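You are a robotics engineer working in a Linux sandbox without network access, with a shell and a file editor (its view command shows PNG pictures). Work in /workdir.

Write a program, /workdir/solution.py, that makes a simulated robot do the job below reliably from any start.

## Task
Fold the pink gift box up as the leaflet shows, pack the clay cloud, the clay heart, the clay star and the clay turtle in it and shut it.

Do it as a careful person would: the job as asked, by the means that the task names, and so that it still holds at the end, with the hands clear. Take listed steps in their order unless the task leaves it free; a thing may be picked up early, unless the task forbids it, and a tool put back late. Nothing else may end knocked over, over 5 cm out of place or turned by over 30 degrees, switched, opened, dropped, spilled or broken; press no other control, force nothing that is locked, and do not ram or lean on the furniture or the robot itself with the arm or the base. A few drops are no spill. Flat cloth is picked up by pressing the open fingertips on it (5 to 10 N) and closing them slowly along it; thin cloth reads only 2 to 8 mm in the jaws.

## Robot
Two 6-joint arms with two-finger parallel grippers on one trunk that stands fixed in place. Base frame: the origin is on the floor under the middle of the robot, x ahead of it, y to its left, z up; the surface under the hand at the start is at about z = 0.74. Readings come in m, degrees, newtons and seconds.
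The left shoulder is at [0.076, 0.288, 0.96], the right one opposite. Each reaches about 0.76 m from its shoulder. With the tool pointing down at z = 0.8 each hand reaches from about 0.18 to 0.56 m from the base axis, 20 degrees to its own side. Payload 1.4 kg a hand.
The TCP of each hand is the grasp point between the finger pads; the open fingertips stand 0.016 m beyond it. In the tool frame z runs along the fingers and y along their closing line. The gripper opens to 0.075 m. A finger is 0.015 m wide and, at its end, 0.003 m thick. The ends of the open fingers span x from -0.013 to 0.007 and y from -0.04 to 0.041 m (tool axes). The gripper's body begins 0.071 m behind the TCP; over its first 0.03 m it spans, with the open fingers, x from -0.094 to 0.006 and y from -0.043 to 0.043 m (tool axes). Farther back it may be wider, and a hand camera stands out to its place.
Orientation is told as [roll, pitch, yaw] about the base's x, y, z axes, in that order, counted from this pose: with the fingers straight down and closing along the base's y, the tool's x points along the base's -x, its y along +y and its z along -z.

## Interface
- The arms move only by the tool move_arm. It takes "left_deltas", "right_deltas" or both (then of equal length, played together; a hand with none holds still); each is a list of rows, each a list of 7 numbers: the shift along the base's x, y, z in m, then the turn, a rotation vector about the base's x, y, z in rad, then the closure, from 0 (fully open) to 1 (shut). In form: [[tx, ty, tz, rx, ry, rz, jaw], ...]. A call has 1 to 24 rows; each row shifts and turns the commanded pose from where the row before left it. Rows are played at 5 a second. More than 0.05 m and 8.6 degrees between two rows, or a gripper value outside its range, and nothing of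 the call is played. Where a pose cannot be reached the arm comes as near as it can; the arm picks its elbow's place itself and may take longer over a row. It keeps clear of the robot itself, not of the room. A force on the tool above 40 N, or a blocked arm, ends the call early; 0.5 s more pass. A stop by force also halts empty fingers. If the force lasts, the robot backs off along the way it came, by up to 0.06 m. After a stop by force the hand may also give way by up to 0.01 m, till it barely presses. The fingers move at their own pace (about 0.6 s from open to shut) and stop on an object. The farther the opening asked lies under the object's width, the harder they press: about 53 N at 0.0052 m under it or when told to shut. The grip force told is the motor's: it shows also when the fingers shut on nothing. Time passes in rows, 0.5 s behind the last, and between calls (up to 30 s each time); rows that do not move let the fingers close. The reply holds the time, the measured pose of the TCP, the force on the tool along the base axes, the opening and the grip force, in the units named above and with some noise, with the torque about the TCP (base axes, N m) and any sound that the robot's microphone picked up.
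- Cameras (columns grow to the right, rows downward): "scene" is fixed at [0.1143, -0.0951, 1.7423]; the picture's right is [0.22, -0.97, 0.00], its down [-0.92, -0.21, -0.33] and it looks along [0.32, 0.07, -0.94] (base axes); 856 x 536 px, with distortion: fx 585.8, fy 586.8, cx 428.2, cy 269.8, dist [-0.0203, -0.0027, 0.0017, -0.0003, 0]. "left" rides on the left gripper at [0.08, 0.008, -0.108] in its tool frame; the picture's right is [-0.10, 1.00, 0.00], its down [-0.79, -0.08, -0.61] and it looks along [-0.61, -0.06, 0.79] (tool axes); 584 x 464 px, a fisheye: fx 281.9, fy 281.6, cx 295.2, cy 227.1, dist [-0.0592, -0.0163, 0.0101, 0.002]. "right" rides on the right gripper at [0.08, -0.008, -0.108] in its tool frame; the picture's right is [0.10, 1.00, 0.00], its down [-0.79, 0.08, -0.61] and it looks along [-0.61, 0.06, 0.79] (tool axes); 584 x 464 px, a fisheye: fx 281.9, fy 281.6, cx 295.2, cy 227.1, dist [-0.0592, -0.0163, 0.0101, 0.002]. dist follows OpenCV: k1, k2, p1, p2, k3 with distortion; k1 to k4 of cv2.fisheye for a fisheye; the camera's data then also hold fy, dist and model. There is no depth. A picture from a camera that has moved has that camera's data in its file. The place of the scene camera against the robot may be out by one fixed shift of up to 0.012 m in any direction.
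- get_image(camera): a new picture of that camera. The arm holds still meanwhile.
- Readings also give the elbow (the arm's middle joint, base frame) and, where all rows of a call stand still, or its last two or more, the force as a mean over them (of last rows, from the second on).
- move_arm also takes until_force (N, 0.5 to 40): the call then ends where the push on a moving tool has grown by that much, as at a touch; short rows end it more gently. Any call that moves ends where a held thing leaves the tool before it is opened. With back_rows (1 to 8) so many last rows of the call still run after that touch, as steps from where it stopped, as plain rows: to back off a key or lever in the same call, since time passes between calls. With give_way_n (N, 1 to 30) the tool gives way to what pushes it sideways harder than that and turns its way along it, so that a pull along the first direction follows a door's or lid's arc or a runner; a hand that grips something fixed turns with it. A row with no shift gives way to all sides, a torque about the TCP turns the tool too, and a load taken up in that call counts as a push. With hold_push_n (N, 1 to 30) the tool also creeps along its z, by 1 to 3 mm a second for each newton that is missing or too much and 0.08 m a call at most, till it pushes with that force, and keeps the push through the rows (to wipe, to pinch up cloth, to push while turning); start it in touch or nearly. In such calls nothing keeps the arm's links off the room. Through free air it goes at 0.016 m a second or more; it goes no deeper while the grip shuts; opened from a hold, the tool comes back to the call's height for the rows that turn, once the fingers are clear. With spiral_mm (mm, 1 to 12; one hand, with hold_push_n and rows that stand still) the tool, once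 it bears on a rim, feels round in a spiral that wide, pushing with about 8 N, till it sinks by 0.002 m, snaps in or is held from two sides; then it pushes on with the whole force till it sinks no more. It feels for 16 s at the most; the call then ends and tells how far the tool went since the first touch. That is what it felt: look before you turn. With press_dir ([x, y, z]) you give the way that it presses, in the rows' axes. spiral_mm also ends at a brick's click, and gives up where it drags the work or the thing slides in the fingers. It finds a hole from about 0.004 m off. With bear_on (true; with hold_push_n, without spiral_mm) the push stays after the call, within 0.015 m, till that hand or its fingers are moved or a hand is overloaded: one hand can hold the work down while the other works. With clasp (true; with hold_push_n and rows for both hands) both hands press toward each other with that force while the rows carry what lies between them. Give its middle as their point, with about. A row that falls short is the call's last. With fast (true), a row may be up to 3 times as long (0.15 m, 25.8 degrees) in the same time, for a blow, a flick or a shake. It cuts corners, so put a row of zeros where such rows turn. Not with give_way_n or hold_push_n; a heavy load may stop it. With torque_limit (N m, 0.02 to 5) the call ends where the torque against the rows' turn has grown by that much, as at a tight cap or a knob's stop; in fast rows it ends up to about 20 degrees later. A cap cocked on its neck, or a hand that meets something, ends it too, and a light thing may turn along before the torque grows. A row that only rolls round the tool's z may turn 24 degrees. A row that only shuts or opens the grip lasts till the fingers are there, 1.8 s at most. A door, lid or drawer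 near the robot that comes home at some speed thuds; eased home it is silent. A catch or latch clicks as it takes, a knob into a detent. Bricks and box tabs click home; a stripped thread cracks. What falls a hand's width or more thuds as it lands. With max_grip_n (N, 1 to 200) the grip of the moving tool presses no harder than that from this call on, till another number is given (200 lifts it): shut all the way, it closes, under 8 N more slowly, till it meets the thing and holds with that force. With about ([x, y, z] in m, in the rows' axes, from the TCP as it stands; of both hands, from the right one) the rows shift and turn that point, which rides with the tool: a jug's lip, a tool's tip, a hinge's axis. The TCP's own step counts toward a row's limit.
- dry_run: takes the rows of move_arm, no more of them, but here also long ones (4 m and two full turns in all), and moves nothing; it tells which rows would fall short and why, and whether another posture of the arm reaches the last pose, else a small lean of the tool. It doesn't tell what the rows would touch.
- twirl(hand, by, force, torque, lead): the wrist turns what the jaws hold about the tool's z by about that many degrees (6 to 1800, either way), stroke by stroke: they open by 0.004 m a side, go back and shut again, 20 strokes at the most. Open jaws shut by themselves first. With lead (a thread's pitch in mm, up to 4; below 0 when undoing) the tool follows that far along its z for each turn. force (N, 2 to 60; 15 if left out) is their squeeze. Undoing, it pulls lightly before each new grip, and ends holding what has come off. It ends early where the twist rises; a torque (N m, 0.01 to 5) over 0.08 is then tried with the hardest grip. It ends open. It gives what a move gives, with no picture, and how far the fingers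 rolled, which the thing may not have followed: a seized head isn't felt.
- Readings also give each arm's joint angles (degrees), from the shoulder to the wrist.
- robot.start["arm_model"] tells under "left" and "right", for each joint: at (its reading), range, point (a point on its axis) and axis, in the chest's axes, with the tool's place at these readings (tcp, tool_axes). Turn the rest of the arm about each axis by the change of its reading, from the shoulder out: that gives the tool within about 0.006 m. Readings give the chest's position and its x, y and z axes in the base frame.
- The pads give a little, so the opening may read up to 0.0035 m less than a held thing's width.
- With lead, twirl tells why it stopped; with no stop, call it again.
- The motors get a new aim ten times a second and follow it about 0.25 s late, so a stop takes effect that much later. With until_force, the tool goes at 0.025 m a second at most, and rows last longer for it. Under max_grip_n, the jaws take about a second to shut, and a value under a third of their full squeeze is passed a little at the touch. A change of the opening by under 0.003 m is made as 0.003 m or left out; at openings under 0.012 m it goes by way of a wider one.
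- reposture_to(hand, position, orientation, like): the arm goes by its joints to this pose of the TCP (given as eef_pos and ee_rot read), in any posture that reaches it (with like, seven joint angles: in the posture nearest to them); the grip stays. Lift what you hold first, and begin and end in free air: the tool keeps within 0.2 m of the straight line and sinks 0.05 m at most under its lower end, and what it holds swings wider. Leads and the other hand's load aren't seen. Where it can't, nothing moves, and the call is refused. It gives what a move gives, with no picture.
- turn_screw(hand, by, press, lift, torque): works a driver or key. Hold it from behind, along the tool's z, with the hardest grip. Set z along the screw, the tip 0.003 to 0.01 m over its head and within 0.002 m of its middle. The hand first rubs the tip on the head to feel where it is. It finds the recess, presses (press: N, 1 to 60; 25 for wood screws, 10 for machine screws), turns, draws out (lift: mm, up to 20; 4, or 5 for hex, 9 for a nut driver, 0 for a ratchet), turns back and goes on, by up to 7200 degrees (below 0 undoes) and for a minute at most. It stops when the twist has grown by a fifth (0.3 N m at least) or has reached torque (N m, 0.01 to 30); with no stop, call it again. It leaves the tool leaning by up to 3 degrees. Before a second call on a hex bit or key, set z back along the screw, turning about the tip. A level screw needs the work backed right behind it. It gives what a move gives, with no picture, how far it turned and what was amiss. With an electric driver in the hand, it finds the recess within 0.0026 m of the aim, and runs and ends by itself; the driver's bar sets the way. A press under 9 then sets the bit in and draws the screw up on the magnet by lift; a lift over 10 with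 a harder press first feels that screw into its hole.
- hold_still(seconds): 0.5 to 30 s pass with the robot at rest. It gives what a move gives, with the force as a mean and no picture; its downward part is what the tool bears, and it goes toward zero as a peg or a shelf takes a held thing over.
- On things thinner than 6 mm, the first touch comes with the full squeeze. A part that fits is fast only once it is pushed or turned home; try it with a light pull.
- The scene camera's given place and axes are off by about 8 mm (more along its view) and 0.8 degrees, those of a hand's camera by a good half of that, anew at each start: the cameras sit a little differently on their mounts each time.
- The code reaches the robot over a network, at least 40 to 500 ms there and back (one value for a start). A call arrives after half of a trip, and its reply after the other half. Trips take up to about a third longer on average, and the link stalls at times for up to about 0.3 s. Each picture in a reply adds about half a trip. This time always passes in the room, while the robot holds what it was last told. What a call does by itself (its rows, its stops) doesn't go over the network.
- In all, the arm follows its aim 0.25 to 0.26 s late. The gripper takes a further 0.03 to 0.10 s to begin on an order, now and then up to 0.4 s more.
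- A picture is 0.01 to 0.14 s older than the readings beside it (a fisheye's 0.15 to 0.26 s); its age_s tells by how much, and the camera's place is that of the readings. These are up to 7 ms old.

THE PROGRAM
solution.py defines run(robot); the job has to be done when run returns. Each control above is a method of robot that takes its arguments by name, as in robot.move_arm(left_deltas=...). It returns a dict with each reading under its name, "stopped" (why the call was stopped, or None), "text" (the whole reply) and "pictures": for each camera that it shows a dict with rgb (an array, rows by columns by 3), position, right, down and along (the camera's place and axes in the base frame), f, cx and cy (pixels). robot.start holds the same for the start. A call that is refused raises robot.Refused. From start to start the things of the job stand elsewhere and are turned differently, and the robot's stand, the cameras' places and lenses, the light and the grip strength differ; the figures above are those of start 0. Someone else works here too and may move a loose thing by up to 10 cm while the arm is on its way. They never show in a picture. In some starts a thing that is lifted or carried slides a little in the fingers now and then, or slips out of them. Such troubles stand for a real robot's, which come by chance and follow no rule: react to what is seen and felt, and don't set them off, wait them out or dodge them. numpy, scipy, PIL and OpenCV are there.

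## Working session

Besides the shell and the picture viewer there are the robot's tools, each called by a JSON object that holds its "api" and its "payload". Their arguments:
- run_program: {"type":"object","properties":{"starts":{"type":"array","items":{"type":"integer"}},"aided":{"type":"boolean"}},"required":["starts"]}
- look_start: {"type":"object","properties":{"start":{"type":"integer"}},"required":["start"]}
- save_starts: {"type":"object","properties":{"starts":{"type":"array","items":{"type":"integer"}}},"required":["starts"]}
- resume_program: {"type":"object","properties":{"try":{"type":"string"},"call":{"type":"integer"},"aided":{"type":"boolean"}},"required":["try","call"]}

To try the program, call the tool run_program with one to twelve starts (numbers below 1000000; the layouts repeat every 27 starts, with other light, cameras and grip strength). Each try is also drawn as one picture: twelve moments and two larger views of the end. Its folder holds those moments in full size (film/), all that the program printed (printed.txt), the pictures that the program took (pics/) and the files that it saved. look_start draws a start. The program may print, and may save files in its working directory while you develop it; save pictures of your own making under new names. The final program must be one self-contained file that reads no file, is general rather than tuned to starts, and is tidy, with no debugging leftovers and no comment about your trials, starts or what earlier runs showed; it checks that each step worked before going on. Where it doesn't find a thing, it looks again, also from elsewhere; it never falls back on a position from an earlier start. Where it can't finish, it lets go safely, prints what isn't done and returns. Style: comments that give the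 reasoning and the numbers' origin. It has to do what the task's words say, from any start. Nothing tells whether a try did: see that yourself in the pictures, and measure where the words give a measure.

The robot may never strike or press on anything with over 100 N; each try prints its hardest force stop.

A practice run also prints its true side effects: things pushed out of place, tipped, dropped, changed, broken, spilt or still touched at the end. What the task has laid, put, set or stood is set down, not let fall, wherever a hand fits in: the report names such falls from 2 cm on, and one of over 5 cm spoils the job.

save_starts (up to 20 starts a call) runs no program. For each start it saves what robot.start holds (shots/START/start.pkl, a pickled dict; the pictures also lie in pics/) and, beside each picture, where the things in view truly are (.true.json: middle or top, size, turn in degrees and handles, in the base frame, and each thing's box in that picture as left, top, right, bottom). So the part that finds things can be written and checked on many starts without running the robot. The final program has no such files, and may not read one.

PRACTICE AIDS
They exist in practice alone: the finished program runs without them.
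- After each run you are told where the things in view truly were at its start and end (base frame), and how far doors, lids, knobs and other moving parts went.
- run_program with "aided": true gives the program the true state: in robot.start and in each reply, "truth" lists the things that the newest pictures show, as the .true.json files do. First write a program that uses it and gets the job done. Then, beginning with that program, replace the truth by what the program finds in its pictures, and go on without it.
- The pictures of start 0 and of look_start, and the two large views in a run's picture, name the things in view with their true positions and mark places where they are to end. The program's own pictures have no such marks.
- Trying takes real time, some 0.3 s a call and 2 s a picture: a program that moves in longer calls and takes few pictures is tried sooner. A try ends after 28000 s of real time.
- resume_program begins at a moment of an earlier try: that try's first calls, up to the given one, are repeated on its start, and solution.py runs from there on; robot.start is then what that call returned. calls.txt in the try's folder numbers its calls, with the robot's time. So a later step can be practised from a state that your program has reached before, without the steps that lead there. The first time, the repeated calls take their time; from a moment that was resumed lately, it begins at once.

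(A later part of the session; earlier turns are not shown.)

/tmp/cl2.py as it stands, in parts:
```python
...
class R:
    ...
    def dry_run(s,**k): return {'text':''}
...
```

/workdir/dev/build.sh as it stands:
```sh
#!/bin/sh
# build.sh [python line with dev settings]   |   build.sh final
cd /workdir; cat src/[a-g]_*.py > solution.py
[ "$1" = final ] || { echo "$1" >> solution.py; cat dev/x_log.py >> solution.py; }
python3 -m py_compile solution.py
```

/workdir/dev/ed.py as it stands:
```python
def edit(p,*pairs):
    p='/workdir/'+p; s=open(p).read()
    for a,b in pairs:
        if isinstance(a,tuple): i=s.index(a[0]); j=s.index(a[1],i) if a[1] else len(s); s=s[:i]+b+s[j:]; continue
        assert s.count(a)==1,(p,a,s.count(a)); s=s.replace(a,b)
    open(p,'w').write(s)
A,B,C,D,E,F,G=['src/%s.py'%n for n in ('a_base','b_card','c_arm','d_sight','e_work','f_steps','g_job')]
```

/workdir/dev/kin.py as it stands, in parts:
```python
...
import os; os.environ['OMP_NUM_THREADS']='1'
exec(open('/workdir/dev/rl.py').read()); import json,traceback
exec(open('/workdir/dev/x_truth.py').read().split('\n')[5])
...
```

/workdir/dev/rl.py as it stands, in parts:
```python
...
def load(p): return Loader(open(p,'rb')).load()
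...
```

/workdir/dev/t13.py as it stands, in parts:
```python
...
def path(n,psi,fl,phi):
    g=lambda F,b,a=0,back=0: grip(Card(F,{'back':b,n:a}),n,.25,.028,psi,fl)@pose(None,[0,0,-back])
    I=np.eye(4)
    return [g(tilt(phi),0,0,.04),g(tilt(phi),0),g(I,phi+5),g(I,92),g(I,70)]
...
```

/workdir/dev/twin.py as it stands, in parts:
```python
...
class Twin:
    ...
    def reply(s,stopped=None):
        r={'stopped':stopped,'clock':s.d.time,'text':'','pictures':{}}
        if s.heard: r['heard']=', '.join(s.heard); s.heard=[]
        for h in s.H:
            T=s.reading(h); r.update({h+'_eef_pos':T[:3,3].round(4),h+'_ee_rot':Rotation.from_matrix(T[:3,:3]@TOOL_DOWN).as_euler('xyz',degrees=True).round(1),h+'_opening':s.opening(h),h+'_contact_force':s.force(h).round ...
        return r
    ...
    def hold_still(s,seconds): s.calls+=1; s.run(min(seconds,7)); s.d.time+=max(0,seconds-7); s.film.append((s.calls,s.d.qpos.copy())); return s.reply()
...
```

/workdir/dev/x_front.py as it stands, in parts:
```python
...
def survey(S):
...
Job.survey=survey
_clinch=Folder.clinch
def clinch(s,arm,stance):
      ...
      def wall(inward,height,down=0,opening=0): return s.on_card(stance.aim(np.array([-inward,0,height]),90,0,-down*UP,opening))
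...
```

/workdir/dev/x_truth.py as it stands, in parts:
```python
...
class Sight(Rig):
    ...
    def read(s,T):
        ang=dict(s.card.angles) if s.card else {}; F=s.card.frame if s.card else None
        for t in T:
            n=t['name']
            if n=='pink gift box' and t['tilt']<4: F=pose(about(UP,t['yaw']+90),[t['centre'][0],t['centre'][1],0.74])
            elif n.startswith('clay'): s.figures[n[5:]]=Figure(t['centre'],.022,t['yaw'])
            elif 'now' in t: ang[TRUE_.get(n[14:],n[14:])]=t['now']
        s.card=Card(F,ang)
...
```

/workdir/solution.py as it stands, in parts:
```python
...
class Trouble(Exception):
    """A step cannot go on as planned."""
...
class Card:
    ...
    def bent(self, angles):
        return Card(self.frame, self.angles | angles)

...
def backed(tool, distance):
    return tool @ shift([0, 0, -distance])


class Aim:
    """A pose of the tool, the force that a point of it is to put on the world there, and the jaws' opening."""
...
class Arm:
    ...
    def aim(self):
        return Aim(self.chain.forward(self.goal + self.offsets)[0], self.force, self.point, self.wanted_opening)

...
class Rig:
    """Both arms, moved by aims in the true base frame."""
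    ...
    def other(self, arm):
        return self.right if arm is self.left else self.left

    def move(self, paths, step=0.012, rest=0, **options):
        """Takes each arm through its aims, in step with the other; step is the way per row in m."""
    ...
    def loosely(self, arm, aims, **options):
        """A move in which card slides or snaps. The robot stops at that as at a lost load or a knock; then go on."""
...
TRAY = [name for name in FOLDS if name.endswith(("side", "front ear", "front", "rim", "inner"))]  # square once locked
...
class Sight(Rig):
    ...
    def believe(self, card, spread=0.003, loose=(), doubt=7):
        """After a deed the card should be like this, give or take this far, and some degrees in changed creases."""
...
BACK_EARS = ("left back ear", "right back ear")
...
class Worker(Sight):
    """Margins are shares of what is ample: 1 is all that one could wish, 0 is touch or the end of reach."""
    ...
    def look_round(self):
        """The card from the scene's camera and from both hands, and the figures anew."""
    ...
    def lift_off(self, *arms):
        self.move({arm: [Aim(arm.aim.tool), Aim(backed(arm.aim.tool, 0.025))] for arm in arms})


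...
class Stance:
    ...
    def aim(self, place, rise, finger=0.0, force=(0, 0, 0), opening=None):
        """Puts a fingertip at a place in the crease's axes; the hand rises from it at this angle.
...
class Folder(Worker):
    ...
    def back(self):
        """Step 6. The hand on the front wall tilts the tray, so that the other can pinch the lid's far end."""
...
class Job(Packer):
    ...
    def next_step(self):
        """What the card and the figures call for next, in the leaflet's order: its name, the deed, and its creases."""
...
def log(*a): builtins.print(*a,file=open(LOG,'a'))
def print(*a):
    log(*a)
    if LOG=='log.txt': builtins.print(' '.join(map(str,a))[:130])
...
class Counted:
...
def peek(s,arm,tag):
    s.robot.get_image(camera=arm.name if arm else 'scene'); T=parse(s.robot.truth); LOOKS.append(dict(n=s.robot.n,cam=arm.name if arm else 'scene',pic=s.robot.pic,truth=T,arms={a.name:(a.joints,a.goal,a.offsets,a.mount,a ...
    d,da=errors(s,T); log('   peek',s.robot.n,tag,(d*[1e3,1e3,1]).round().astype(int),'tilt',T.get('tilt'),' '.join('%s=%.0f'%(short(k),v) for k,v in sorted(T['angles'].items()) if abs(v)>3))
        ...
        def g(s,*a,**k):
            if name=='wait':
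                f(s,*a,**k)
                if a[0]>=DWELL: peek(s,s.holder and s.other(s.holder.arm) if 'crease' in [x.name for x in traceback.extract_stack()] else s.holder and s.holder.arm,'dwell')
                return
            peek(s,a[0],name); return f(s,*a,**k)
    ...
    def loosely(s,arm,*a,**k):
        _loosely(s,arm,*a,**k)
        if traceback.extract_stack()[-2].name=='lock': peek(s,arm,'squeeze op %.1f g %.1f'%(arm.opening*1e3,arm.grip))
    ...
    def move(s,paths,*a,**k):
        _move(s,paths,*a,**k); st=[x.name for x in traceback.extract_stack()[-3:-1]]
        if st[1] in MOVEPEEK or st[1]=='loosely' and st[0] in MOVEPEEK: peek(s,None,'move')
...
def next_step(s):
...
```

{"api": "resume_program", "payload": {"try": "082_start224", "call": 487, "aided": true}}

```text
start 224: the program crashed; ended at 989 s after 0 calls; force stops 0; side effects: none; picture: runs/083_start224/film.png
truly, at the start (base frame, m): pink gift box middle [0.397, 0.055, 0.741], turned -116.0 degrees; clay cloud middle [0.445, 0.261, 0.749], turned -111.0 degrees; pink gift box inside top [0.399, 0.054, 0.743], turned -116.0 degrees; clay heart middle [0.334, 0.28, 0.749], turned -35.0 degrees; clay star middle [0.606, -0.211, 0.749], turned 177.0 degrees; clay turtle middle [0.757, -0.126, 0.749], turned 41.0 degrees; pink gift box left front ear middle [0.344, 0.193, 0.741], turned to -0.0 degrees (shut 90.0, open 0.0); pink gift box left side middle [0.441, 0.147, 0.741], turned to -0.0 degrees (shut 90.0, open 0.0); pink gift box front wall middle [0.3, 0.101, 0.741], turned to -0.0 degrees (shut 90.0, open 0.0); pink gift box wall top middle [0.274, 0.113, 0.741], turned to -0.0 degrees (shut 90.0, open 0.0); pink gift box inner wall middle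 [0.248, 0.126, 0.741], turned to 0.0 degrees (shut 90.0, open 0.0); pink gift box left back ear middle [0.537, 0.101, 0.741], turned to 0.0 degrees (shut 90.0, open 0.0); pink gift box right front ear middle [0.256, 0.009, 0.741], turned to -0.0 degrees (shut 90.0, open 0.0); pink gift box back wall middle [0.494, 0.008, 0.741], turned to -0.0 degrees (shut 90.0, open 0.0); pink gift box right side middle [0.353, -0.037, 0.741], turned to -0.0 degrees (shut 90.0, open 0.0); pink gift box left lid wing middle [0.628, 0.046, 0.741], turned to 0.0 degrees (shut 90.0, open 0.0)
truly, at the end (base frame, m): pink gift box middle [0.49, -0.048, 0.741], turned -130.0 degrees; clay cloud middle [0.264, 0.416, 0.749], turned -75.0 degrees; pink gift box inside top [0.491, -0.049, 0.743], turned -130.0 degrees; clay heart middle [0.334, 0.28, 0.749], turned -35.0 degrees; clay star middle [0.342, 0.409, 0.749], turned -149.0 degrees; clay turtle middle [0.288, 0.354, 0.749], turned 31.0 degrees; pink gift box right side middle [0.439, -0.108, 0.767], turned to 83.5 degrees (shut 90.0, open 0.0); pink gift box right back ear middle [0.517, -0.137, 0.77], turned to 89.1 degrees (shut 90.0, open 0.0); pink gift box inner wall middle [0.42, 0.011, 0.798], turned to 71.3 degrees (shut 90.0, open 0.0); pink gift box right front ear middle [0.394, -0.034, 0.77], turned to 82.9 degrees (shut 90.0, open 0.0); pink gift box left back ear middle [0.581, -0.06, 0.768], turned to 89.0 degrees (shut 90.0, open 0.0); pink gift box back wall middle [0.572, -0.116, 0.743], turned to 3.1 degrees (shut 90.0, open 0.0); pink gift box wall top middle [0.402, 0.026, 0.785], turned to 33.8 degrees (shut 90.0, open 0.0); pink gift box front wall middle [0.414, 0.015, 0.761], turned to 51.1 degrees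 (shut 90.0, open 0.0); pink gift box left side middle [0.539, 0.012, 0.767], turned to 87.9 degrees (shut 90.0, open 0.0); pink gift box left front ear middle [0.459, 0.041, 0.768], turned to 85.6 degrees (shut 90.0, open 0.0)
truly, parts that move: pink gift box left front ear turns from 90 (shut) to 0 (open) degrees: -0 at the start, -28 to 141.1 on the way, 85.6 at the end; pink gift box left side turns from 90 (shut) to 0 (open) degrees: -0 at the start, -0.3 to 148.5 on the way, 87.9 at the end; pink gift box front wall turns from 90 (shut) to 0 (open) degrees: -0 at the start, -5.7 to 92.1 on the way, 51.1 at the end; pink gift box wall top turns from 90 (shut) to 0 (open) degrees: -0 at the start, -0 to 60.3 on the way, 33.8 at the end; pink gift box inner wall turns from 90 (shut) to 0 (open) degrees: 0 at the start, 0 to 120.9 on the way, 71.3 at the end; pink gift box left back ear turns from 90 (shut) to 0 (open) degrees: 0 at the start, -28.4 to 151.2 on the way, 89 at the end; pink gift box right front ear turns from 90 (shut) to 0 (open) degrees: -0 at the start, -11.8 to 140.7 on the way, 82.9 at the end; pink gift box back wall turns from 90 (shut) to 0 (open) degrees: -0 at the start, -1.1 to 23.4 on the way, 3.1 at the end
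Traceback (most recent call last):
  File "solution.py", line 2972, in run
    try: _run(robot)
         ~~~~^^^^^^^
  File "solut
Traceback (most recent call last):
  File "solution.py", line 2975, in run
    dump(JOB)
         ^^^
NameError: name 'JOB' is not defined. Did you mean: 'Job'?
```

```bash
cd /workdir; tail -8 runs/083_start224/log.txt; grep -n "start\b" src/*.py | grep robot; cat >> dev/x_front.py <<'E'
_run2=run
def run(robot):
    import pickle as pk
    class W:
        start=pk.load(open('/workdir/shots/8/start.pkl','rb'))
        def __getattr__(s,k): return getattr(robot,k)
    W.start.update({k:v for k,v in robot.hold_still(seconds=.5).items() if k!='pictures'})
    _run2(W())
E
sed -n '/^class Arm/,/def aim/p' src/c_arm.py; sed -n '/^class Rig/,/def other/p' src/c_arm.py;  sed -n '/^class Sight/,/def locked/p' src/d_sight.py; cat runs/082_start224/pics/000_left.json | cut -c1-300
```

```text
  File "solution.py", line 556, in __init__
    self.left, self.right = self.arms = Arm("left", robot.start), Arm("right", robot.start)
                                        ~~~^^^^^^^^^^^^^^^^^^^^^
  File "solution.py", line 419, in __init__
    self.mount = inverse(self.reading) @ View(start["pictures"][name]).frame
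                                              ~~~~~~~~~~~~~~~~~^^^^^^
KeyError: 'left'

src/c_arm.py:211:        self.left, self.right = self.arms = Arm("left", robot.start), Arm("right", robot.start)
class Arm:
    def __init__(self, name, start):
        self.name = name
        self.side = 1 if name == "left" else -1
        self.chain = Chain(start["arm_model"][name], np.array(start["chest position"]))
        self.offsets = np.zeros(6)  # true joints minus read joints
        self.trim = np.zeros(6)  # what the command needs besides, as learnt from the readings
        self.note(start)
        self.mount = inverse(self.reading) @ View(start["pictures"][name]).frame
        self.wanted_opening = OPEN
        self.restart(self.reading)
        self.doubts = []

    def note(self, reply):
        angles = Rotation.from_euler("xyz", reply[self.name + "_ee_rot"], degrees=True)
        self.reading = pose(angles.as_matrix() @ TOOL_DOWN, reply[self.name + "_eef_pos"])
        self.joints = self.chain.solve(self.reading)[0]
        self.opening, self.grip = reply[self.name + "_opening"], reply[self.name + "_gripper_force"]

    def restart(self, command):
        """After a stop, the next rows count from about this pose."""
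        self.command = command
        self.goal = self.loaded = self.joints
        self.way = np.zeros(6)
        self.force, self.point = np.zeros(3), TIP
        self.doubts = [1, 1, 1 / 2, 1 / 3]

    def rebase(self):
        """In free air the tool is where it was sent. That shows it if the robot has cut rows short unnoticed."""
        miss = gap(self.chain.forward(self.goal)[0], self.reading)
        if norm(miss * [1, 1, 1, 0.2, 0.2, 0.2]) > 0.011:
            self.doubts = [1, 1 / 2, 1 / 3]
        if self.doubts:
            miss *= self.doubts.pop(0)
            self.command = pose(turn(miss[3:]) @ self.command[:3, :3], self.command[:3, 3] + miss[:3])

    @property
    def tool(self):
        return self.chain.forward(self.joints + self.offsets)[0]

    @property
    def aim(self):
class Rig:
    """Both arms, moved by aims in the true base frame."""

    def __init__(self, robot):
        self.robot = robot
        self.left, self.right = self.arms = Arm("left", robot.start), Arm("right", robot.start)
        self.heard = ""

    def other(self, arm):
class Sight(Rig):
    def __init__(self, robot):
        super().__init__(robot)
        self.state, self.covariance = np.zeros(len(SPREAD)), np.diag(SPREAD ** 2)
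        self.card = None
        self.figures = {}
        self.missing = set(FIGURES)  # not yet seen, or gone from where they were
        self.taken = set()  # names of the figures that are in a hand or packed, and not looked for
        self.leaflet = None
        self.room = [-np.inf, 0.45]  # y of the walls; one may stand at the left, where the arm's foot needs this much
        self.table = -np.inf, np.inf  # y of its edges
        self.holder = None  # how a hand holds the card by a wall, if one does

    @property
    def locked(self):
{"position": [0.2736, 0.2462, 1.0574], "right": [0.1009, 0.9948, 0.0066], "down": [0.7822, -0.0833, 0.6175], "along": [0.6148, -0.0572, -0.7866], "f": 281.9, "cx": 295.2, "cy": 227.1, "fy": 281.6, "dist": [-0.0592, -0.0163, 0.0101, 0.002], "model": "fisheye", "age_s": 0.224}
```

```bash
cd /workdir; sed -i "s/^    _run2(W())/    W.start['pictures']={n:robot.get_image(camera=n)['pictures'][n] for n in ('left','right')}\n    _run2(W())/" dev/x_front.py; dev/build.sh "PEEK=False; STEERPEEK=True; VARS=[(13,24,.036,.0015),(22,33,.03,.002)]; STOP=lambda s,r,n: s.locked or s.failures['rolling the front over']>=2"; cat dev/x_front.py >> solution.py; python3 -m py_compile solution.py
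# offline smoke test of the harness' survey part
cat > /tmp/sm.py <<'E'
import os,pickle as pk,types,json
os.chdir('/tmp'); g={'__name__':'x'}; exec(open('/workdir/solution.py').read(),g)
st=pk.load(open('/workdir/shots/8/start.pkl','rb'))
class R:
    class Refused(Exception): pass
    start=st
    def get_image(s,camera): return {'pictures':st['pictures'],'truth':[{'name':'pink gift box','centre':[.49,-.048,.741],'yaw':-130,'tilt':0}]}
S=g['Job'](R()); S.look_round=lambda:print('look_round'); S.survey(); print(g['flat_place'](S.card.frame),S.missing,S.table,S.next_step()[0])
E
time python3 /tmp/sm.py
```

```text
look_round
Traceback (most recent call last):
  File "/tmp/sm.py", line 8, in <module>
    S=g['Job'](R()); S.look_round=lambda:print('look_round'); S.survey(); print(g['flat_place'](S.card.frame),S.missing,S.table,S.next_step()[0])
                                                                                                                                ~~~~~~~~~~~^^
  File "<string>", line 2967, in next2
  File "<string>", line 2928, in next_step
  File "<string>", line 2941, in <lambda>
_pickle.PicklingError: Can't pickle <function <lambda> at 0x7fa7ab567880>: attribute lookup <lambda> on __main__ failed

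real	0m6.759s
user	0m7.830s
sys	0m0.385s
```

{"api": "resume_program", "payload": {"try": "082_start224", "call": 487, "aided": true}}

```text
start 224: the program ran to its end; ended at 1339 s after 230 calls; force stops 1, the hardest at 40 N; side effects: none; picture: runs/084_start224/film.png
truly, at the start (base frame, m): pink gift box middle [0.397, 0.055, 0.741], turned -116.0 degrees; clay cloud middle [0.445, 0.261, 0.749], turned -111.0 degrees; pink gift box inside top [0.399, 0.054, 0.743], turned -116.0 degrees; clay heart middle [0.334, 0.28, 0.749], turned -35.0 degrees; clay star middle [0.606, -0.211, 0.749], turned 177.0 degrees; clay turtle middle [0.757, -0.126, 0.749], turned 41.0 degrees; pink gift box left front ear middle [0.344, 0.193, 0.741], turned to -0.0 degrees (shut 90.0, open 0.0); pink gift box left side middle [0.441, 0.147, 0.741], turned to -0.0 degrees (shut 90.0, open 0.0); pink gift box front wall middle [0.3, 0.101, 0.741], turned to -0.0 degrees (shut 90.0, open 0.0); pink gift box wall top middle [0.274, 0.113, 0.741], turned to -0.0 degrees (shut 90.0, open 0.0); pink gift box inner wall middle [0.248, 0.126, 0.741], turned to 0.0 degrees (shut 90.0, open 0.0); pink gift box left back ear middle [0.537, 0.101, 0.741], turned to 0.0 degrees (shut 90.0, open 0.0); pink gift box right front ear middle [0.256, 0.009, 0.741], turned to -0.0 degrees (shut 90.0, open 0.0); pink gift box back wall middle [0.494, 0.008, 0.741], turned to -0.0 degrees (shut 90.0, open 0.0); pink gift box right side middle [0.353, -0.037, 0.741], turned to -0.0 degrees (shut 90.0, open 0.0); pink gift box left lid wing middle [0.628, 0.046, 0.741], turned to 0.0 degrees (shut 90.0, open 0.0)
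truly, at the end (base frame, m): pink gift box middle [0.468, -0.043, 0.741], turned -145.0 degrees; clay cloud middle [0.264, 0.416, 0.749], turned -75.0 degrees; pink gift box inside top [0.469, -0.044, 0.743], turned -145.0 degrees; clay heart middle [0.334, 0.28, 0.749], turned -35.0 degrees; clay star middle [0.342, 0.409, 0.749], turned -149.0 degrees; clay turtle middle [0.288, 0.354, 0.749], turned 31.0 degrees; pink gift box right side middle [0.405, -0.087, 0.767], turned to 89.2 degrees (shut 90.0, open 0.0); pink gift box right lid wing middle [0.516, -0.269, 0.744], turned to 1.1 degrees (shut 90.0, open 0.0); pink gift box right back ear middle [0.474, -0.135, 0.767], turned to 89.0 degrees (shut 90.0, open 0.0); pink gift box wall top middle [0.423, 0.021, 0.793], turned to 79.7 degrees (shut 90.0, open 0.0); pink gift box front wall middle [0.421, 0.024, 0.767], turned to 89.5 degrees (shut 90.0, open 0.0); pink gift box inner wall middle [0.425, 0.018, 0.769], turned to 99.3 degrees (shut 90.0, open 0.0); pink gift box back wall middle [0.53, -0.13, 0.743], turned to 2.3 degrees (shut 90.0, open 0.0); pink gift box lid middle [0.589, -0.213, 0.744], turned to -1.9 degrees (shut 90.0, open 0.0); pink gift box left back ear middle [0.553, -0.079, 0.767], turned to 88.1 degrees (shut 90.0, open 0.0)
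truly, parts that move: pink gift box left front ear turns from 90 (shut) to 0 (open) degrees: -0 at the start, -0 to 90.2 on the way, 89.6 at the end; pink gift box left side turns from 90 (shut) to 0 (open) degrees: -0 at the start, -0 to 90.1 on the way, 90.1 at the end; pink gift box front wall turns from 90 (shut) to 0 (open) degrees: -0 at the start, -0 to 90.5 on the way, 89.5 at the end; pink gift box wall top turns from 90 (shut) to 0 (open) degrees: -0 at the start, -0 to 89.8 on the way, 79.7 at the end; pink gift box inner wall turns from 90 (shut) to 0 (open) degrees: 0 at the start, 0 to 121.2 on the way, 99.3 at the end; pink gift box left back ear turns from 90 (shut) to 0 (open) degrees: 0 at the start, 0 to 89 on the way, 88.1 at the end; pink gift box right front ear turns from 90 (shut) to 0 (open) degrees: -0 at the start, -0 to 97.1 on the way, 89.6 at the end; pink gift box back wall turns from 90 (shut) to 0 (open) degrees: -0 at the start, -0 to 3.9 on the way, 2.3 at the end
Trouble in rolling the front over: the tabs have not clicked
Trouble in rolling the front over: stopped in row 15 (left hand): the arm was blocked; the commanded pose is now the measured one
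DEV STOP before rolling the front over
```

```bash
cd /workdir; sed -E 's/ (back|lid|flap|lbe|rbe|lw|rw)=[-0-9]*//g' runs/084_start224/log.txt | cut -c1-170 | tail -90
```

```text
STEP 0 t=0 finding the things
{'angles': {'right side': 83.5, 'right back ear': 89.1, 'inner': 71.3, 'right front ear': 82.9, 'left back ear': 89.0, 'back': 3.1, 'rim': 33.8, 'front': 51.1, 'left side
   look 3 s ok 160/5 [-3 -1  0] 
   rebase 7 left [-7.  3.  1.] [0.2 0.5 0.8]
   look 11 rls ok 569/6 [-3 -1  0] 
  state [  0.487  -0.049 -40.21 ] front=51 rim=33 inner=72 ls=88 lfe=85 rs=83 rfe=82
STEP 11 t=1012 rolling the front over
   plan  left [  0.49  -0.05 -40.21] score 0.60 (None, 0.08) 20.3s
   look 15 r ok 181/0 [-3 -1  0] 
   rebase 17 left [-8.  0.  2.] [-0.3  0.9  0.3]
   look 19 l ok 116/1 [-2 -2  0] 
   peek 23 steer [-2 -2  0] tilt 0 front=52 inner=75 lfe=86 ls=88 rfe=83 rs=84 rim=34
   peek 27 steer [-2 -2  0] tilt 0 front=67 inner=77 lfe=87 ls=87 rfe=97 rs=84 rim=35
   peek 31 steer [-2 -2  0] tilt 0 front=64 inner=82 lfe=87 ls=88 rfe=92 rs=88 rim=36
   peek 35 steer [-2 -2  0] tilt 0 front=70 inner=94 lfe=90 ls=90 rfe=94 rs=91 rim=27
   !! 37 {'stopped': 'stopped in row 1 (left hand): the held thing left the tool; the commanded pose is now the measured one'}
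   peek 40 steer [-2 -2  0] tilt 0 front=87 inner=104 lfe=89 ls=90 rfe=89 rs=89 rim=43
MID 40
   peek 42 squeeze op 28.6 g 2.4 [-2 -2  0] tilt 0 front=88 inner=109 lfe=90 ls=89 rfe=90 rs=89 rim=47
   peek 44 squeeze op 8.7 g 37.1 [-3 -2  0] tilt 0 front=90 inner=121 lfe=90 ls=89 rfe=90 rs=89 rim=58
   peek 46 squeeze op 8.5 g 36.8 [-3 -2  0] tilt 0 front=90 inner=121 lfe=90 ls=89 rfe=90 rs=89 rim=58
   peek 48 squeeze op 11.8 g 1.2 [-4 -1  0] tilt 0 front=90 inner=119 lfe=90 ls=89 rfe=90 rs=89 rim=57
   peek 50 squeeze op 11.8 g 1.4 [-4 -1  0] tilt 0 front=90 inner=120 lfe=90 ls=89 rfe=90 rs=89 rim=56
   peek 52 squeeze op 8.9 g 12.8 [-4 -1  0] tilt 0 front=90 inner=120 lfe=90 ls=89 rfe=90 rs=89 rim=59
   peek 54 squeeze op 9.0 g 13.9 [-4 -1  0] tilt 0 front=90 inner=119 lfe=90 ls=89 rfe=90 rs=89 rim=60
   peek 56 squeeze op 11.4 g 3.4 [-4 -1  0] tilt 0 front=90 inner=121 lfe=90 ls=89 rfe=90 rs=88 rim=56
   peek 58 squeeze op 11.2 g 2.8 [-4 -1  0] tilt 0 front=90 inner=120 lfe=90 ls=89 rfe=90 rs=89 rim=57
   peek 60 squeeze op 8.9 g 14.0 [-4 -1  0] tilt 0 front=90 inner=120 lfe=90 ls=89 rfe=90 rs=89 rim=59
   peek 62 squeeze op 9.0 g 14.0 [-4 -1  0] tilt 0 front=90 inner=119 lfe=90 ls=89 rfe=90 rs=89 rim=60
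   peek 68 VAR (13, 24, 0.036, 0.0015) [-3 -1  0] tilt 0 front=90 inner=119 lfe=90 ls=89 rfe=90 rs=89 rim=61
   !! 72 {'stopped': 'stopped in row 15 (left hand): the force on the tool passed its limit at 40 N (the readings are from after the stop); the commanded pose is now the 
   peek 74 VAR (22, 33, 0.03, 0.002) [-3 -1  0] tilt 0 front=90 inner=119 lfe=90 ls=89 rfe=90 rs=88 rim=60
   plan  right [  0.49  -0.05 -39.94] score 0.22 (None, 0.04) 3.3s
   look 82 r ok 121/3 [-7 -2  0] inner=120-5 rim=59+6
   peek 84 clinched (-12, -0.045) [-7 -3  0] tilt 0 front=90 inner=120 ls=88 rfe=90 rs=88 rim=60
   peek 86 squeeze op 11.5 g 0.1 [-7 -3  0] tilt 0 front=90 inner=100 ls=89 rfe=90 rs=89 rim=80
   peek 88 squeeze op 11.5 g 0.1 [-7 -3  0] tilt 0 front=90 inner=100 ls=89 rfe=90 rs=89 rim=80
   peek 90 squeeze op 9.5 g 12.1 [-7 -3 -1] tilt 0 front=90 inner=100 ls=89 rfe=90 rs=89 rim=80
   peek 92 squeeze op 9.5 g 11.5 [-7 -3 -1] tilt 0 front=90 inner=98 ls=89 rfe=90 rs=89 rim=82
   peek 94 squeeze op 11.2 g 0.1 [-7 -3 -1] tilt 0 front=90 inner=98 ls=89 rfe=90 rs=89 rim=83
   peek 96 squeeze op 11.4 g 0.6 [-7 -3 -1] tilt 0 front=90 inner=97 ls=89 rfe=90 rs=89 rim=84
   peek 98 squeeze op 9.5 g 14.6 [-7 -3 -1] tilt 0 front=90 inner=96 ls=89 rfe=90 rs=89 rim=84
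   peek 100 squeeze op 9.3 g 13.6 [-7 -3 -1] tilt 0 front=90 inner=94 ls=89 rfe=90 rs=89 rim=86
   peek 102 squeeze op 11.2 g 0.0 [-7 -3 -1] tilt 0 front=90 inner=93 ls=89 rfe=90 rs=89 rim=88
   peek 104 squeeze op 11.2 g 0.1 [-7 -3 -1] tilt 0 front=90 inner=92 ls=89 rfe=90 rs=89 rim=88
   peek 106 squeeze op 9.5 g 14.9 [-7 -4 -1] tilt 0 front=90 inner=92 ls=89 rfe=90 rs=89 rim=88
   peek 108 squeeze op 9.5 g 14.9 [-7 -4 -1] tilt 0 front=90 inner=91 ls=89 rfe=90 rs=89 rim=90
   peek 109 off [-7 -4 -1] tilt 0 front=90 inner=91 ls=89 rfe=90 rs=89 rim=90
   peek 113 squeeze op 20.4 g 0.1 [-11  -7   1] tilt 10 front=89 inner=91 ls=89 rfe=90 rs=89 rim=88
   peek 121 off [-12 -15   4] tilt 0 front=90 inner=91 ls=89 rfe=90 rs=89 rim=88
   peek 130 off [-12 -15   4] tilt 0 front=90 inner=90 ls=89 rfe=90 rs=89 rim=90
   peek 136 off [-10 -15   4] tilt 0 front=90 inner=90 ls=89 rfe=90 rs=89 rim=90
Trouble in rolling the front over: the tabs have not clicked
   at 137 [('front', 2140), ('lock', 2962), ('lock', 2189)]
   rebase 140 left [-2.  1. -8.] [ 1.2 -0.7  0.1]
   look 141 s ok 207/1 x7 [-1 -1  0] rim=89-36 front=89-5 inner=90-40
   look 149 rls ok 617/2 x7 [-1 -1  0] rim=89-45 inner=90-36
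  state [  0.5    -0.024 -45.156] front=88 rim=44 inner=54 ls=90 lfe=90 rs=88 rfe=90
STEP 149 t=1198 rolling the front over
   plan  left [  0.46  -0.04 -55.16] score 0.38 (None, 0.08) 27.2s
   look 153 l fair 128/26 x5 [-2 -2  0] rim=89-46 inner=90-36
   peek 158 leave [-7 -3  0] tilt 0 front=89 inner=90 lfe=90 ls=90 rs=89 rim=89
   look 165 r ok 149/8 [-4 -2  0] inner=90-39 rim=89-43
   look 170 l ok 77/4 [-4 -2  0] rim=89-43 inner=90-39
   peek 173 steer [-4 -2  0] tilt 0 front=89 inner=90 lfe=90 ls=90 rs=89 rim=89
MID 173
   peek 175 squeeze op 30.1 g 0.1 [-4 -2  0] tilt 0 front=89 inner=90 lfe=90 ls=90 rs=89 rim=89
   peek 177 squeeze op 8.7 g 36.4 [-4 -2  0] tilt 0 front=90 inner=92 lfe=90 ls=90 rs=89 rim=88
   peek 179 squeeze op 8.7 g 36.8 [-4 -2  0] tilt 0 front=90 inner=92 lfe=90 ls=90 rs=89 rim=88
   peek 181 squeeze op 11.7 g 0.4 [-4 -2  0] tilt 0 front=90 inner=93 lfe=90 ls=90 rs=89 rim=87
   peek 183 squeeze op 11.7 g 0.5 [-4 -2  0] tilt 0 front=90 inner=93 lfe=90 ls=90 rs=89 rim=86
   peek 185 squeeze op 9.3 g 9.5 [-4 -2  0] tilt 0 front=90 inner=94 lfe=90 ls=90 rs=89 rim=86
   peek 187 squeeze op 9.2 g 9.5 [-4 -2  0] tilt 0 front=90 inner=94 lfe=90 ls=90 rs=89 rim=86
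   peek 189 squeeze op 12.2 g 0.1 [-4 -2  0] tilt 0 front=90 inner=94 lfe=90 ls=90 rs=89 rim=85
   peek 191 squeeze op 12.2 g 0.0 [-4 -2  0] tilt 0 front=90 inner=94 lfe=90 ls=90 rs=89 rim=85
   peek 193 squeeze op 8.9 g 32.3 [-4 -2  0] tilt 0 front=90 inner=96 lfe=90 ls=90 rs=89 rim=85
   peek 195 squeeze op 8.9 g 31.9 [-4 -2  0] tilt 0 front=90 inner=96 lfe=90 ls=90 rs=89 rim=85
   peek 201 VAR (13, 24, 0.036, 0.0015) [-4 -2  0] tilt 0 front=90 inner=98 lfe=90 ls=90 rs=89 rim=82
   !! 205 {'stopped': 'stopped in row 15 (left hand): the arm was blocked; the commanded pose is now the measured one'}
Trouble in rolling the front over: stopped in row 15 (left hand): the arm was blocked; the commanded pose is now the measured one
   at 205 [('front', 2140), ('lock', 2962), ('lock', 2163), ('clinch', 3008), ('loosely', 2877), ('loosely', 650), ('move', 577), ('play', 607)]
   rebase 209 left [ -6.   4. -12.] [0.8 1.8 0. ]
   rebase 213 right [ 7. -1. -0.] [-0.2 -2.   0.4]
   look 217 s ok 195/2 x7 [-3 -2  0] rim=80-58 inner=99-27
   look 225 rls ok 601/8 x7 [-2 -2  0] rim=80-46 inner=99-36
  state [  0.466  -0.045 -55.088] front=89 rim=34 inner=63 ls=90 lfe=90 rs=88 rfe=90
STEP 225 t=1335 rolling the front over
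DEV STOP before rolling the front over
   at 225 [('work', 2760), ('next2', 2967), ('next_step', 2929)]
```

```bash
cd /workdir; grep -n "self.robot\.\(get_image\|dry_run\|hold_still\|move_arm\)" src/*.py; sed -n '/    def lock(self/,/    def clinch/p' src/f_steps.py; grep -i -c click runs/084_start224/calls.txt runs/084_start224/log.txt; grep -l -i "heard\|click" runs/084_start224/pics/*.json | head
```

```text
src/c_arm.py:251:                reply = self.robot.move_arm(**deltas, **options)
src/c_arm.py:254:                reply, why, played = self.robot.hold_still(seconds=0.5), str(refusal), first
src/c_arm.py:281:        self.note(self.robot.hold_still(seconds=seconds))
src/d_sight.py:377:            picture = self.robot.get_image(camera=name)["pictures"][name]
src/e_work.py:206:            text = self.robot.dry_run(**rows)["text"]
    def lock(self, arm, stance):
        """Squeezes the rolled wall together and presses its tabs into their slots."""
        def wall(inward, height, down=0, opening=0):
            return self.on_card(stance.aim(np.array([-inward, 0, height]), 90, 0, -down * UP, opening))

        # The tabs have to ride over the floor, and friction locks them unless the finger is at the inner wall's foot.
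        self.loosely(arm, [self.on_card(stance.aim(np.array([-0.026, 0, 0.005]), 90, 1, -down * UP, 0.029))
                           for down in (9, 0)], step=0.005)
        arm.wanted_opening = 0
        self.loosely(arm, arm.aim, rest=5, max_grip_n=40)
        self.loosely(arm, wall(0.0035, 0.005), step=0.005, rest=2)
        # Front, ear and inner wall read 8.5 mm together.
        if not 0.007 < arm.opening < 0.012 or apply(arm.tool, TIP)[2] > TABLE + 0.02:
            raise Trouble("the inner wall is not down")
        # The soft arm has gone to where the wall really is.
        felt = (arm.tool - arm.aim.tool)[:3, 3] @ self.card.frame[:3, 0]
        self.believe(self.card.at(self.card.frame @ shift(felt * AHEAD)))
        # Sliding down with a light grip, the pads draw the tabs into the slots; without that the wall springs back.
        loose, helper, clinched = arm.opening + 0.003, self.other(arm), None
        for number in range(5):
            if number == 2:
                clinched = self.clinch(arm, stance)
                stance = clinched or stance
            self.loosely(arm, wall(0.0035, 0.005, 0, loose), rest=2)
            self.loosely(arm, wall(0.0035, 0.017, 0, loose), rest=1)
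            self.loosely(arm, wall(0.0035, 0.017), rest=6, max_grip_n=13)
            self.loosely(arm, [wall(0.0035, 0.003, down) for down in (24, 24, 5)], step=0.005)
            if self.locked:
                break
        if clinched:
            self.lift_off(helper)
            self.park(helper)
        self.loosely(arm, wall(0.0035, 0.004, 0, 0.02), rest=3)
        self.believe(self.card.bent(dict.fromkeys(TRAY, 90)), doubt=4)
        # The rim still slopes up to its inner crease; that ridge is pressed level.
        for inward in (0.0055, 0.008, 0.003):
            self.move({arm: wall(inward, 0.085, opening=arm.wanted_opening)})
            self.jaws(arm, 0)
            if arm.opening > 0.003:
                raise Trouble("the wall has come up with the hand")
            self.move({arm: wall(inward, 0.07)})
            self.settle(arm)
            self.move({arm: [wall(inward, 0.052, down) for down in (0, 8, 15, 22)]}, step=0.005, rest=2)
            self.lift_off(arm)
            if self.locked:
                break
        else:
            raise Trouble("the tabs have not clicked")
        self.believe(self.card.bent(dict.fromkeys(BACK_EARS, 86)), 0.003, BACK_EARS, 10)
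        if clinched:
            return self.look_round()
        # The hand on the floor is close to the back ears, and the next step depends on these.
        self.lift_off(helper)
        self.park(arm)
        self.travel(helper, backed(helper.aim.tool, 0.06), OPEN)
        self.look(helper)

    def clinch(self, arm, stance):
runs/084_start224/calls.txt:0
runs/084_start224/log.txt:1
```

```bash
cd /workdir; python3 - <<'E'
import sys; sys.path.insert(0,'/workdir/dev')
from ed import *
edit(F,(("        # Sliding down with a light grip, the pads draw","        # The rim still slopes up"),'''        loose, helper = arm.opening + 0.003, self.other(arm)

        def draw():
            """Sliding down with a light grip, the pads draw the tabs into the slots; else the wall springs back."""
            self.loosely(arm, wall(0.0035, 0.005, 0, loose), rest=2)
            self.loosely(arm, wall(0.0035, 0.017, 0, loose), rest=1)
            self.loosely(arm, wall(0.0035, 0.017), rest=6, max_grip_n=13)
            self.loosely(arm, [wall(0.0035, 0.003, down) for down in (24, 24, 5)], step=0.005)
            return self.locked

        # Two hands on the one wall are a tight fit, so that is kept for a wall that has failed before.
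        if not any(draw() for _ in range(3)) and self.fickle and (aside := self.clinch(arm, stance)):
            stance = aside
            for _ in range(3):
                draw()
            self.loosely(arm, wall(0.0035, 0.004, 0, 0.02), rest=3)
            self.move({arm: Aim(backed(arm.aim.tool, 0.06))})
            self.lift_off(helper)
            if not self.locked:
                raise Trouble("the tabs have not clicked")
            self.believe(self.card, 0.005, BACK_EARS, 10)
            return self.look_round()
        self.loosely(arm, wall(0.0035, 0.004, 0, 0.02), rest=3)
        self.believe(self.card.bent(dict.fromkeys(TRAY, 90)), doubt=4)
'''),
('''        self.believe(self.card.bent(dict.fromkeys(BACK_EARS, 86)), 0.003, BACK_EARS, 10)
        if clinched:
            return self.look_round()
        # The hand on the floor is close to the back ears, and the next step depends on these.
        self.lift_off(helper)
''','''        # The hand on the floor is close to the back ears, and the next step depends on these.
        self.lift_off(helper)
        self.believe(self.card.bent(dict.fromkeys(BACK_EARS, 86)), 0.003, BACK_EARS, 10)
'''))
edit(D,('''            picture = self.robot.get_image(camera=name)["pictures"][name]
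''','''            picture = self.listen(self.robot.get_image(camera=name))["pictures"][name]
'''))
edit(E,('''text = self.robot.dry_run(**rows)["text"]''','''text = self.listen(self.robot.dry_run(**rows))["text"]'''))
edit(C,('''    def note(self, reply):
        self.heard += reply.get("heard") or ""
        for arm''','''    def listen(self, reply):
        """A sound may be told in the reply to any call."""
        self.heard += reply.get("heard") or ""
        return reply

    def note(self, reply):
        self.listen(reply)
        for arm'''))
s=open('/workdir/dev/x_front.py').read()
i=s.index('_clinch=Folder.clinch'); j=s.index('_run2=run')
s=s[:i]+'''_front=Folder.front
def front(s):
    s.fickle=max(s.fickle,.12); _front(s)
Folder.front=front
_clinch=Folder.clinch
def clinch(s,arm,stance):
    out=_clinch(s,arm,stance); log('clinched',out and (out.lean,out.along)); return out
Folder.clinch=clinch
_listen=Rig.listen
def listen(s,reply):
    if reply.get('heard') or 'click' in reply.get('text',''): log('   HEARD',s.robot.n,reply.get('heard'),'pictures' in reply and list(reply['pictures']))
    return _listen(s,reply)
Rig.listen=listen
_off=Worker.lift_off
def off(s,arm,*more):
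    _off(s,arm,*more)
    if traceback.extract_stack()[-2].name=='lock': peek(s,None,'off')
Worker.lift_off=off
'''+s[j:]
open('/workdir/dev/x_front.py','w').write(s)
E
dev/build.sh "PEEK=False; STOP=lambda s,r,n: s.locked or s.failures['rolling the front over']>=1"; cat dev/x_front.py >> solution.py; python3 -m py_compile solution.py
```

```text
(no output)
```

{"api": "resume_program", "payload": {"try": "082_start224", "call": 487, "aided": true}}

```text
start 224: the program ran to its end; ended at 1119 s after 74 calls; force stops 0; side effects: none; picture: runs/085_start224/film.png
truly, at the start (base frame, m): pink gift box middle [0.397, 0.055, 0.741], turned -116.0 degrees; clay cloud middle [0.445, 0.261, 0.749], turned -111.0 degrees; pink gift box inside top [0.399, 0.054, 0.743], turned -116.0 degrees; clay heart middle [0.334, 0.28, 0.749], turned -35.0 degrees; clay star middle [0.606, -0.211, 0.749], turned 177.0 degrees; clay turtle middle [0.757, -0.126, 0.749], turned 41.0 degrees; pink gift box left front ear middle [0.344, 0.193, 0.741], turned to -0.0 degrees (shut 90.0, open 0.0); pink gift box left side middle [0.441, 0.147, 0.741], turned to -0.0 degrees (shut 90.0, open 0.0); pink gift box front wall middle [0.3, 0.101, 0.741], turned to -0.0 degrees (shut 90.0, open 0.0); pink gift box wall top middle [0.274, 0.113, 0.741], turned to -0.0 degrees (shut 90.0, open 0.0); pink gift box inner wall middle [0.248, 0.126, 0.741], turned to 0.0 degrees (shut 90.0, open 0.0); pink gift box left back ear middle [0.537, 0.101, 0.741], turned to 0.0 degrees (shut 90.0, open 0.0); pink gift box right front ear middle [0.256, 0.009, 0.741], turned to -0.0 degrees (shut 90.0, open 0.0); pink gift box back wall middle [0.494, 0.008, 0.741],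 turned to -0.0 degrees (shut 90.0, open 0.0); pink gift box right side middle [0.353, -0.037, 0.741], turned to -0.0 degrees (shut 90.0, open 0.0); pink gift box left lid wing middle [0.628, 0.046, 0.741], turned to 0.0 degrees (shut 90.0, open 0.0)
truly, at the end (base frame, m): pink gift box middle [0.485, -0.057, 0.741], turned -131.0 degrees; clay cloud middle [0.264, 0.416, 0.749], turned -75.0 degrees; pink gift box inside top [0.486, -0.058, 0.743], turned -131.0 degrees; clay heart middle [0.334, 0.28, 0.749], turned -35.0 degrees; clay star middle [0.342, 0.409, 0.749], turned -149.0 degrees; clay turtle middle [0.288, 0.354, 0.749], turned 31.0 degrees; pink gift box right side middle [0.433, -0.117, 0.767], turned to 83.1 degrees (shut 90.0, open 0.0); pink gift box right front ear middle [0.39, -0.041, 0.77], turned to 82.9 degrees (shut 90.0, open 0.0); pink gift box right back ear middle [0.511, -0.147, 0.77], turned to 89.0 degrees (shut 90.0, open 0.0); pink gift box inner wall middle [0.407, 0.011, 0.806], turned to 71.6 degrees (shut 90.0, open 0.0); pink gift box wall top middle [0.397, 0.02, 0.783], turned to 4.6 degrees (shut 90.0, open 0.0); pink gift box right lid wing middle [0.585, -0.265, 0.746], turned to 1.1 degrees (shut 90.0, open 0.0); pink gift box left front ear middle [0.456, 0.033, 0.768], turned to 85.4 degrees (shut 90.0, open 0.0); pink gift box front wall middle [0.411, 0.008, 0.761], turned to 49.9 degrees (shut 90.0, open 0.0); pink gift box back wall middle [0.566, -0.127, 0.743], turned to 2.8 degrees (shut 90.0, open 0.0)
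truly, parts that move: pink gift box left front ear turns from 90 (shut) to 0 (open) degrees: -0 at the start, -0 to 89.2 on the way, 85.4 at the end; pink gift box left side turns from 90 (shut) to 0 (open) degrees: -0 at the start, -0 to 89.8 on the way, 87.9 at the end; pink gift box front wall turns from 90 (shut) to 0 (open) degrees: -0 at the start, -0 to 83 on the way, 49.9 at the end; pink gift box wall top turns from 90 (shut) to 0 (open) degrees: -0 at the start, -8.9 to 33.8 on the way, 4.6 at the end; pink gift box inner wall turns from 90 (shut) to 0 (open) degrees: 0 at the start, 0 to 127.1 on the way, 71.6 at the end; pink gift box left back ear turns from 90 (shut) to 0 (open) degrees: 0 at the start, 0 to 89 on the way, 88.9 at the end; pink gift box right front ear turns from 90 (shut) to 0 (open) degrees: -0 at the start, -0 to 89.2 on the way, 82.9 at the end; pink gift box back wall turns from 90 (shut) to 0 (open) degrees: -0 at the start, -0 to 3.1 on the way, 2.8 at the end
Trouble in rolling the front over: the inner wall is not down
DEV STOP before rolling the front over
```

```bash
cd /workdir; sed -E 's/ (back|lid|flap|lw|rw)=[-0-9]*//g' runs/085_start224/log.txt | cut -c1-170 | tail -40
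```

```text
STEP 0 t=0 finding the things
{'angles': {'right side': 83.5, 'right back ear': 89.1, 'inner': 71.3, 'right front ear': 82.9, 'left back ear': 89.0, 'back': 3.1, 'rim': 33.8, 'front': 51.1, 'left side
   look 3 s ok 158/5 [-3 -1  0] 
   rebase 4 left [-8. -1.  1.] [0.3 0.3 0.7]
   rebase 7 left [-8.  2.  0.] [0.3 0.6 0.8]
   look 11 rls ok 563/6 [-2 -1  0] 
  state [  0.488  -0.049 -40.187] front=51 rim=33 inner=72 ls=88 lfe=86 lbe=90 rs=83 rfe=83 rbe=92
STEP 11 t=1013 rolling the front over
   plan  left [  0.47  -0.05 -40.19] score 0.35 (None, 0.08) 24.6s
   look 15 l ok 131/15 [-3 -1  0] 
   look 28 r ok 178/1 [-4  0  0] 
   rebase 30 left [-10.   1.  -2.] [ 0.2  1.2 -0. ]
   look 32 l ok 118/1 [-3 -1  0] 
MID 46
Trouble in rolling the front over: the inner wall is not down
   at 49 [('front', 3014), ('front', 2145), ('lock', 2972), ('lock', 2160)]
   look 61 s ok 180/12 x7 [-2 -1 -1] rim=5+15 inner=72-14
   rebase 62 left [ 3. -2.  6.] [-0.9  0.3 -0.5]
   look 69 rls ok 561/54 x7 [-2  0 -1] rim=5+78 inner=72+23
  state [  0.483  -0.057 -41.504] front=49 rim=83 inner=94 ls=88 lfe=85 lbe=90 rs=82 rfe=83 rbe=92
STEP 69 t=1115 rolling the front over
DEV STOP before rolling the front over
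   at 69 [('work', 2770), ('next2', 2977), ('next_step', 2939)]
```

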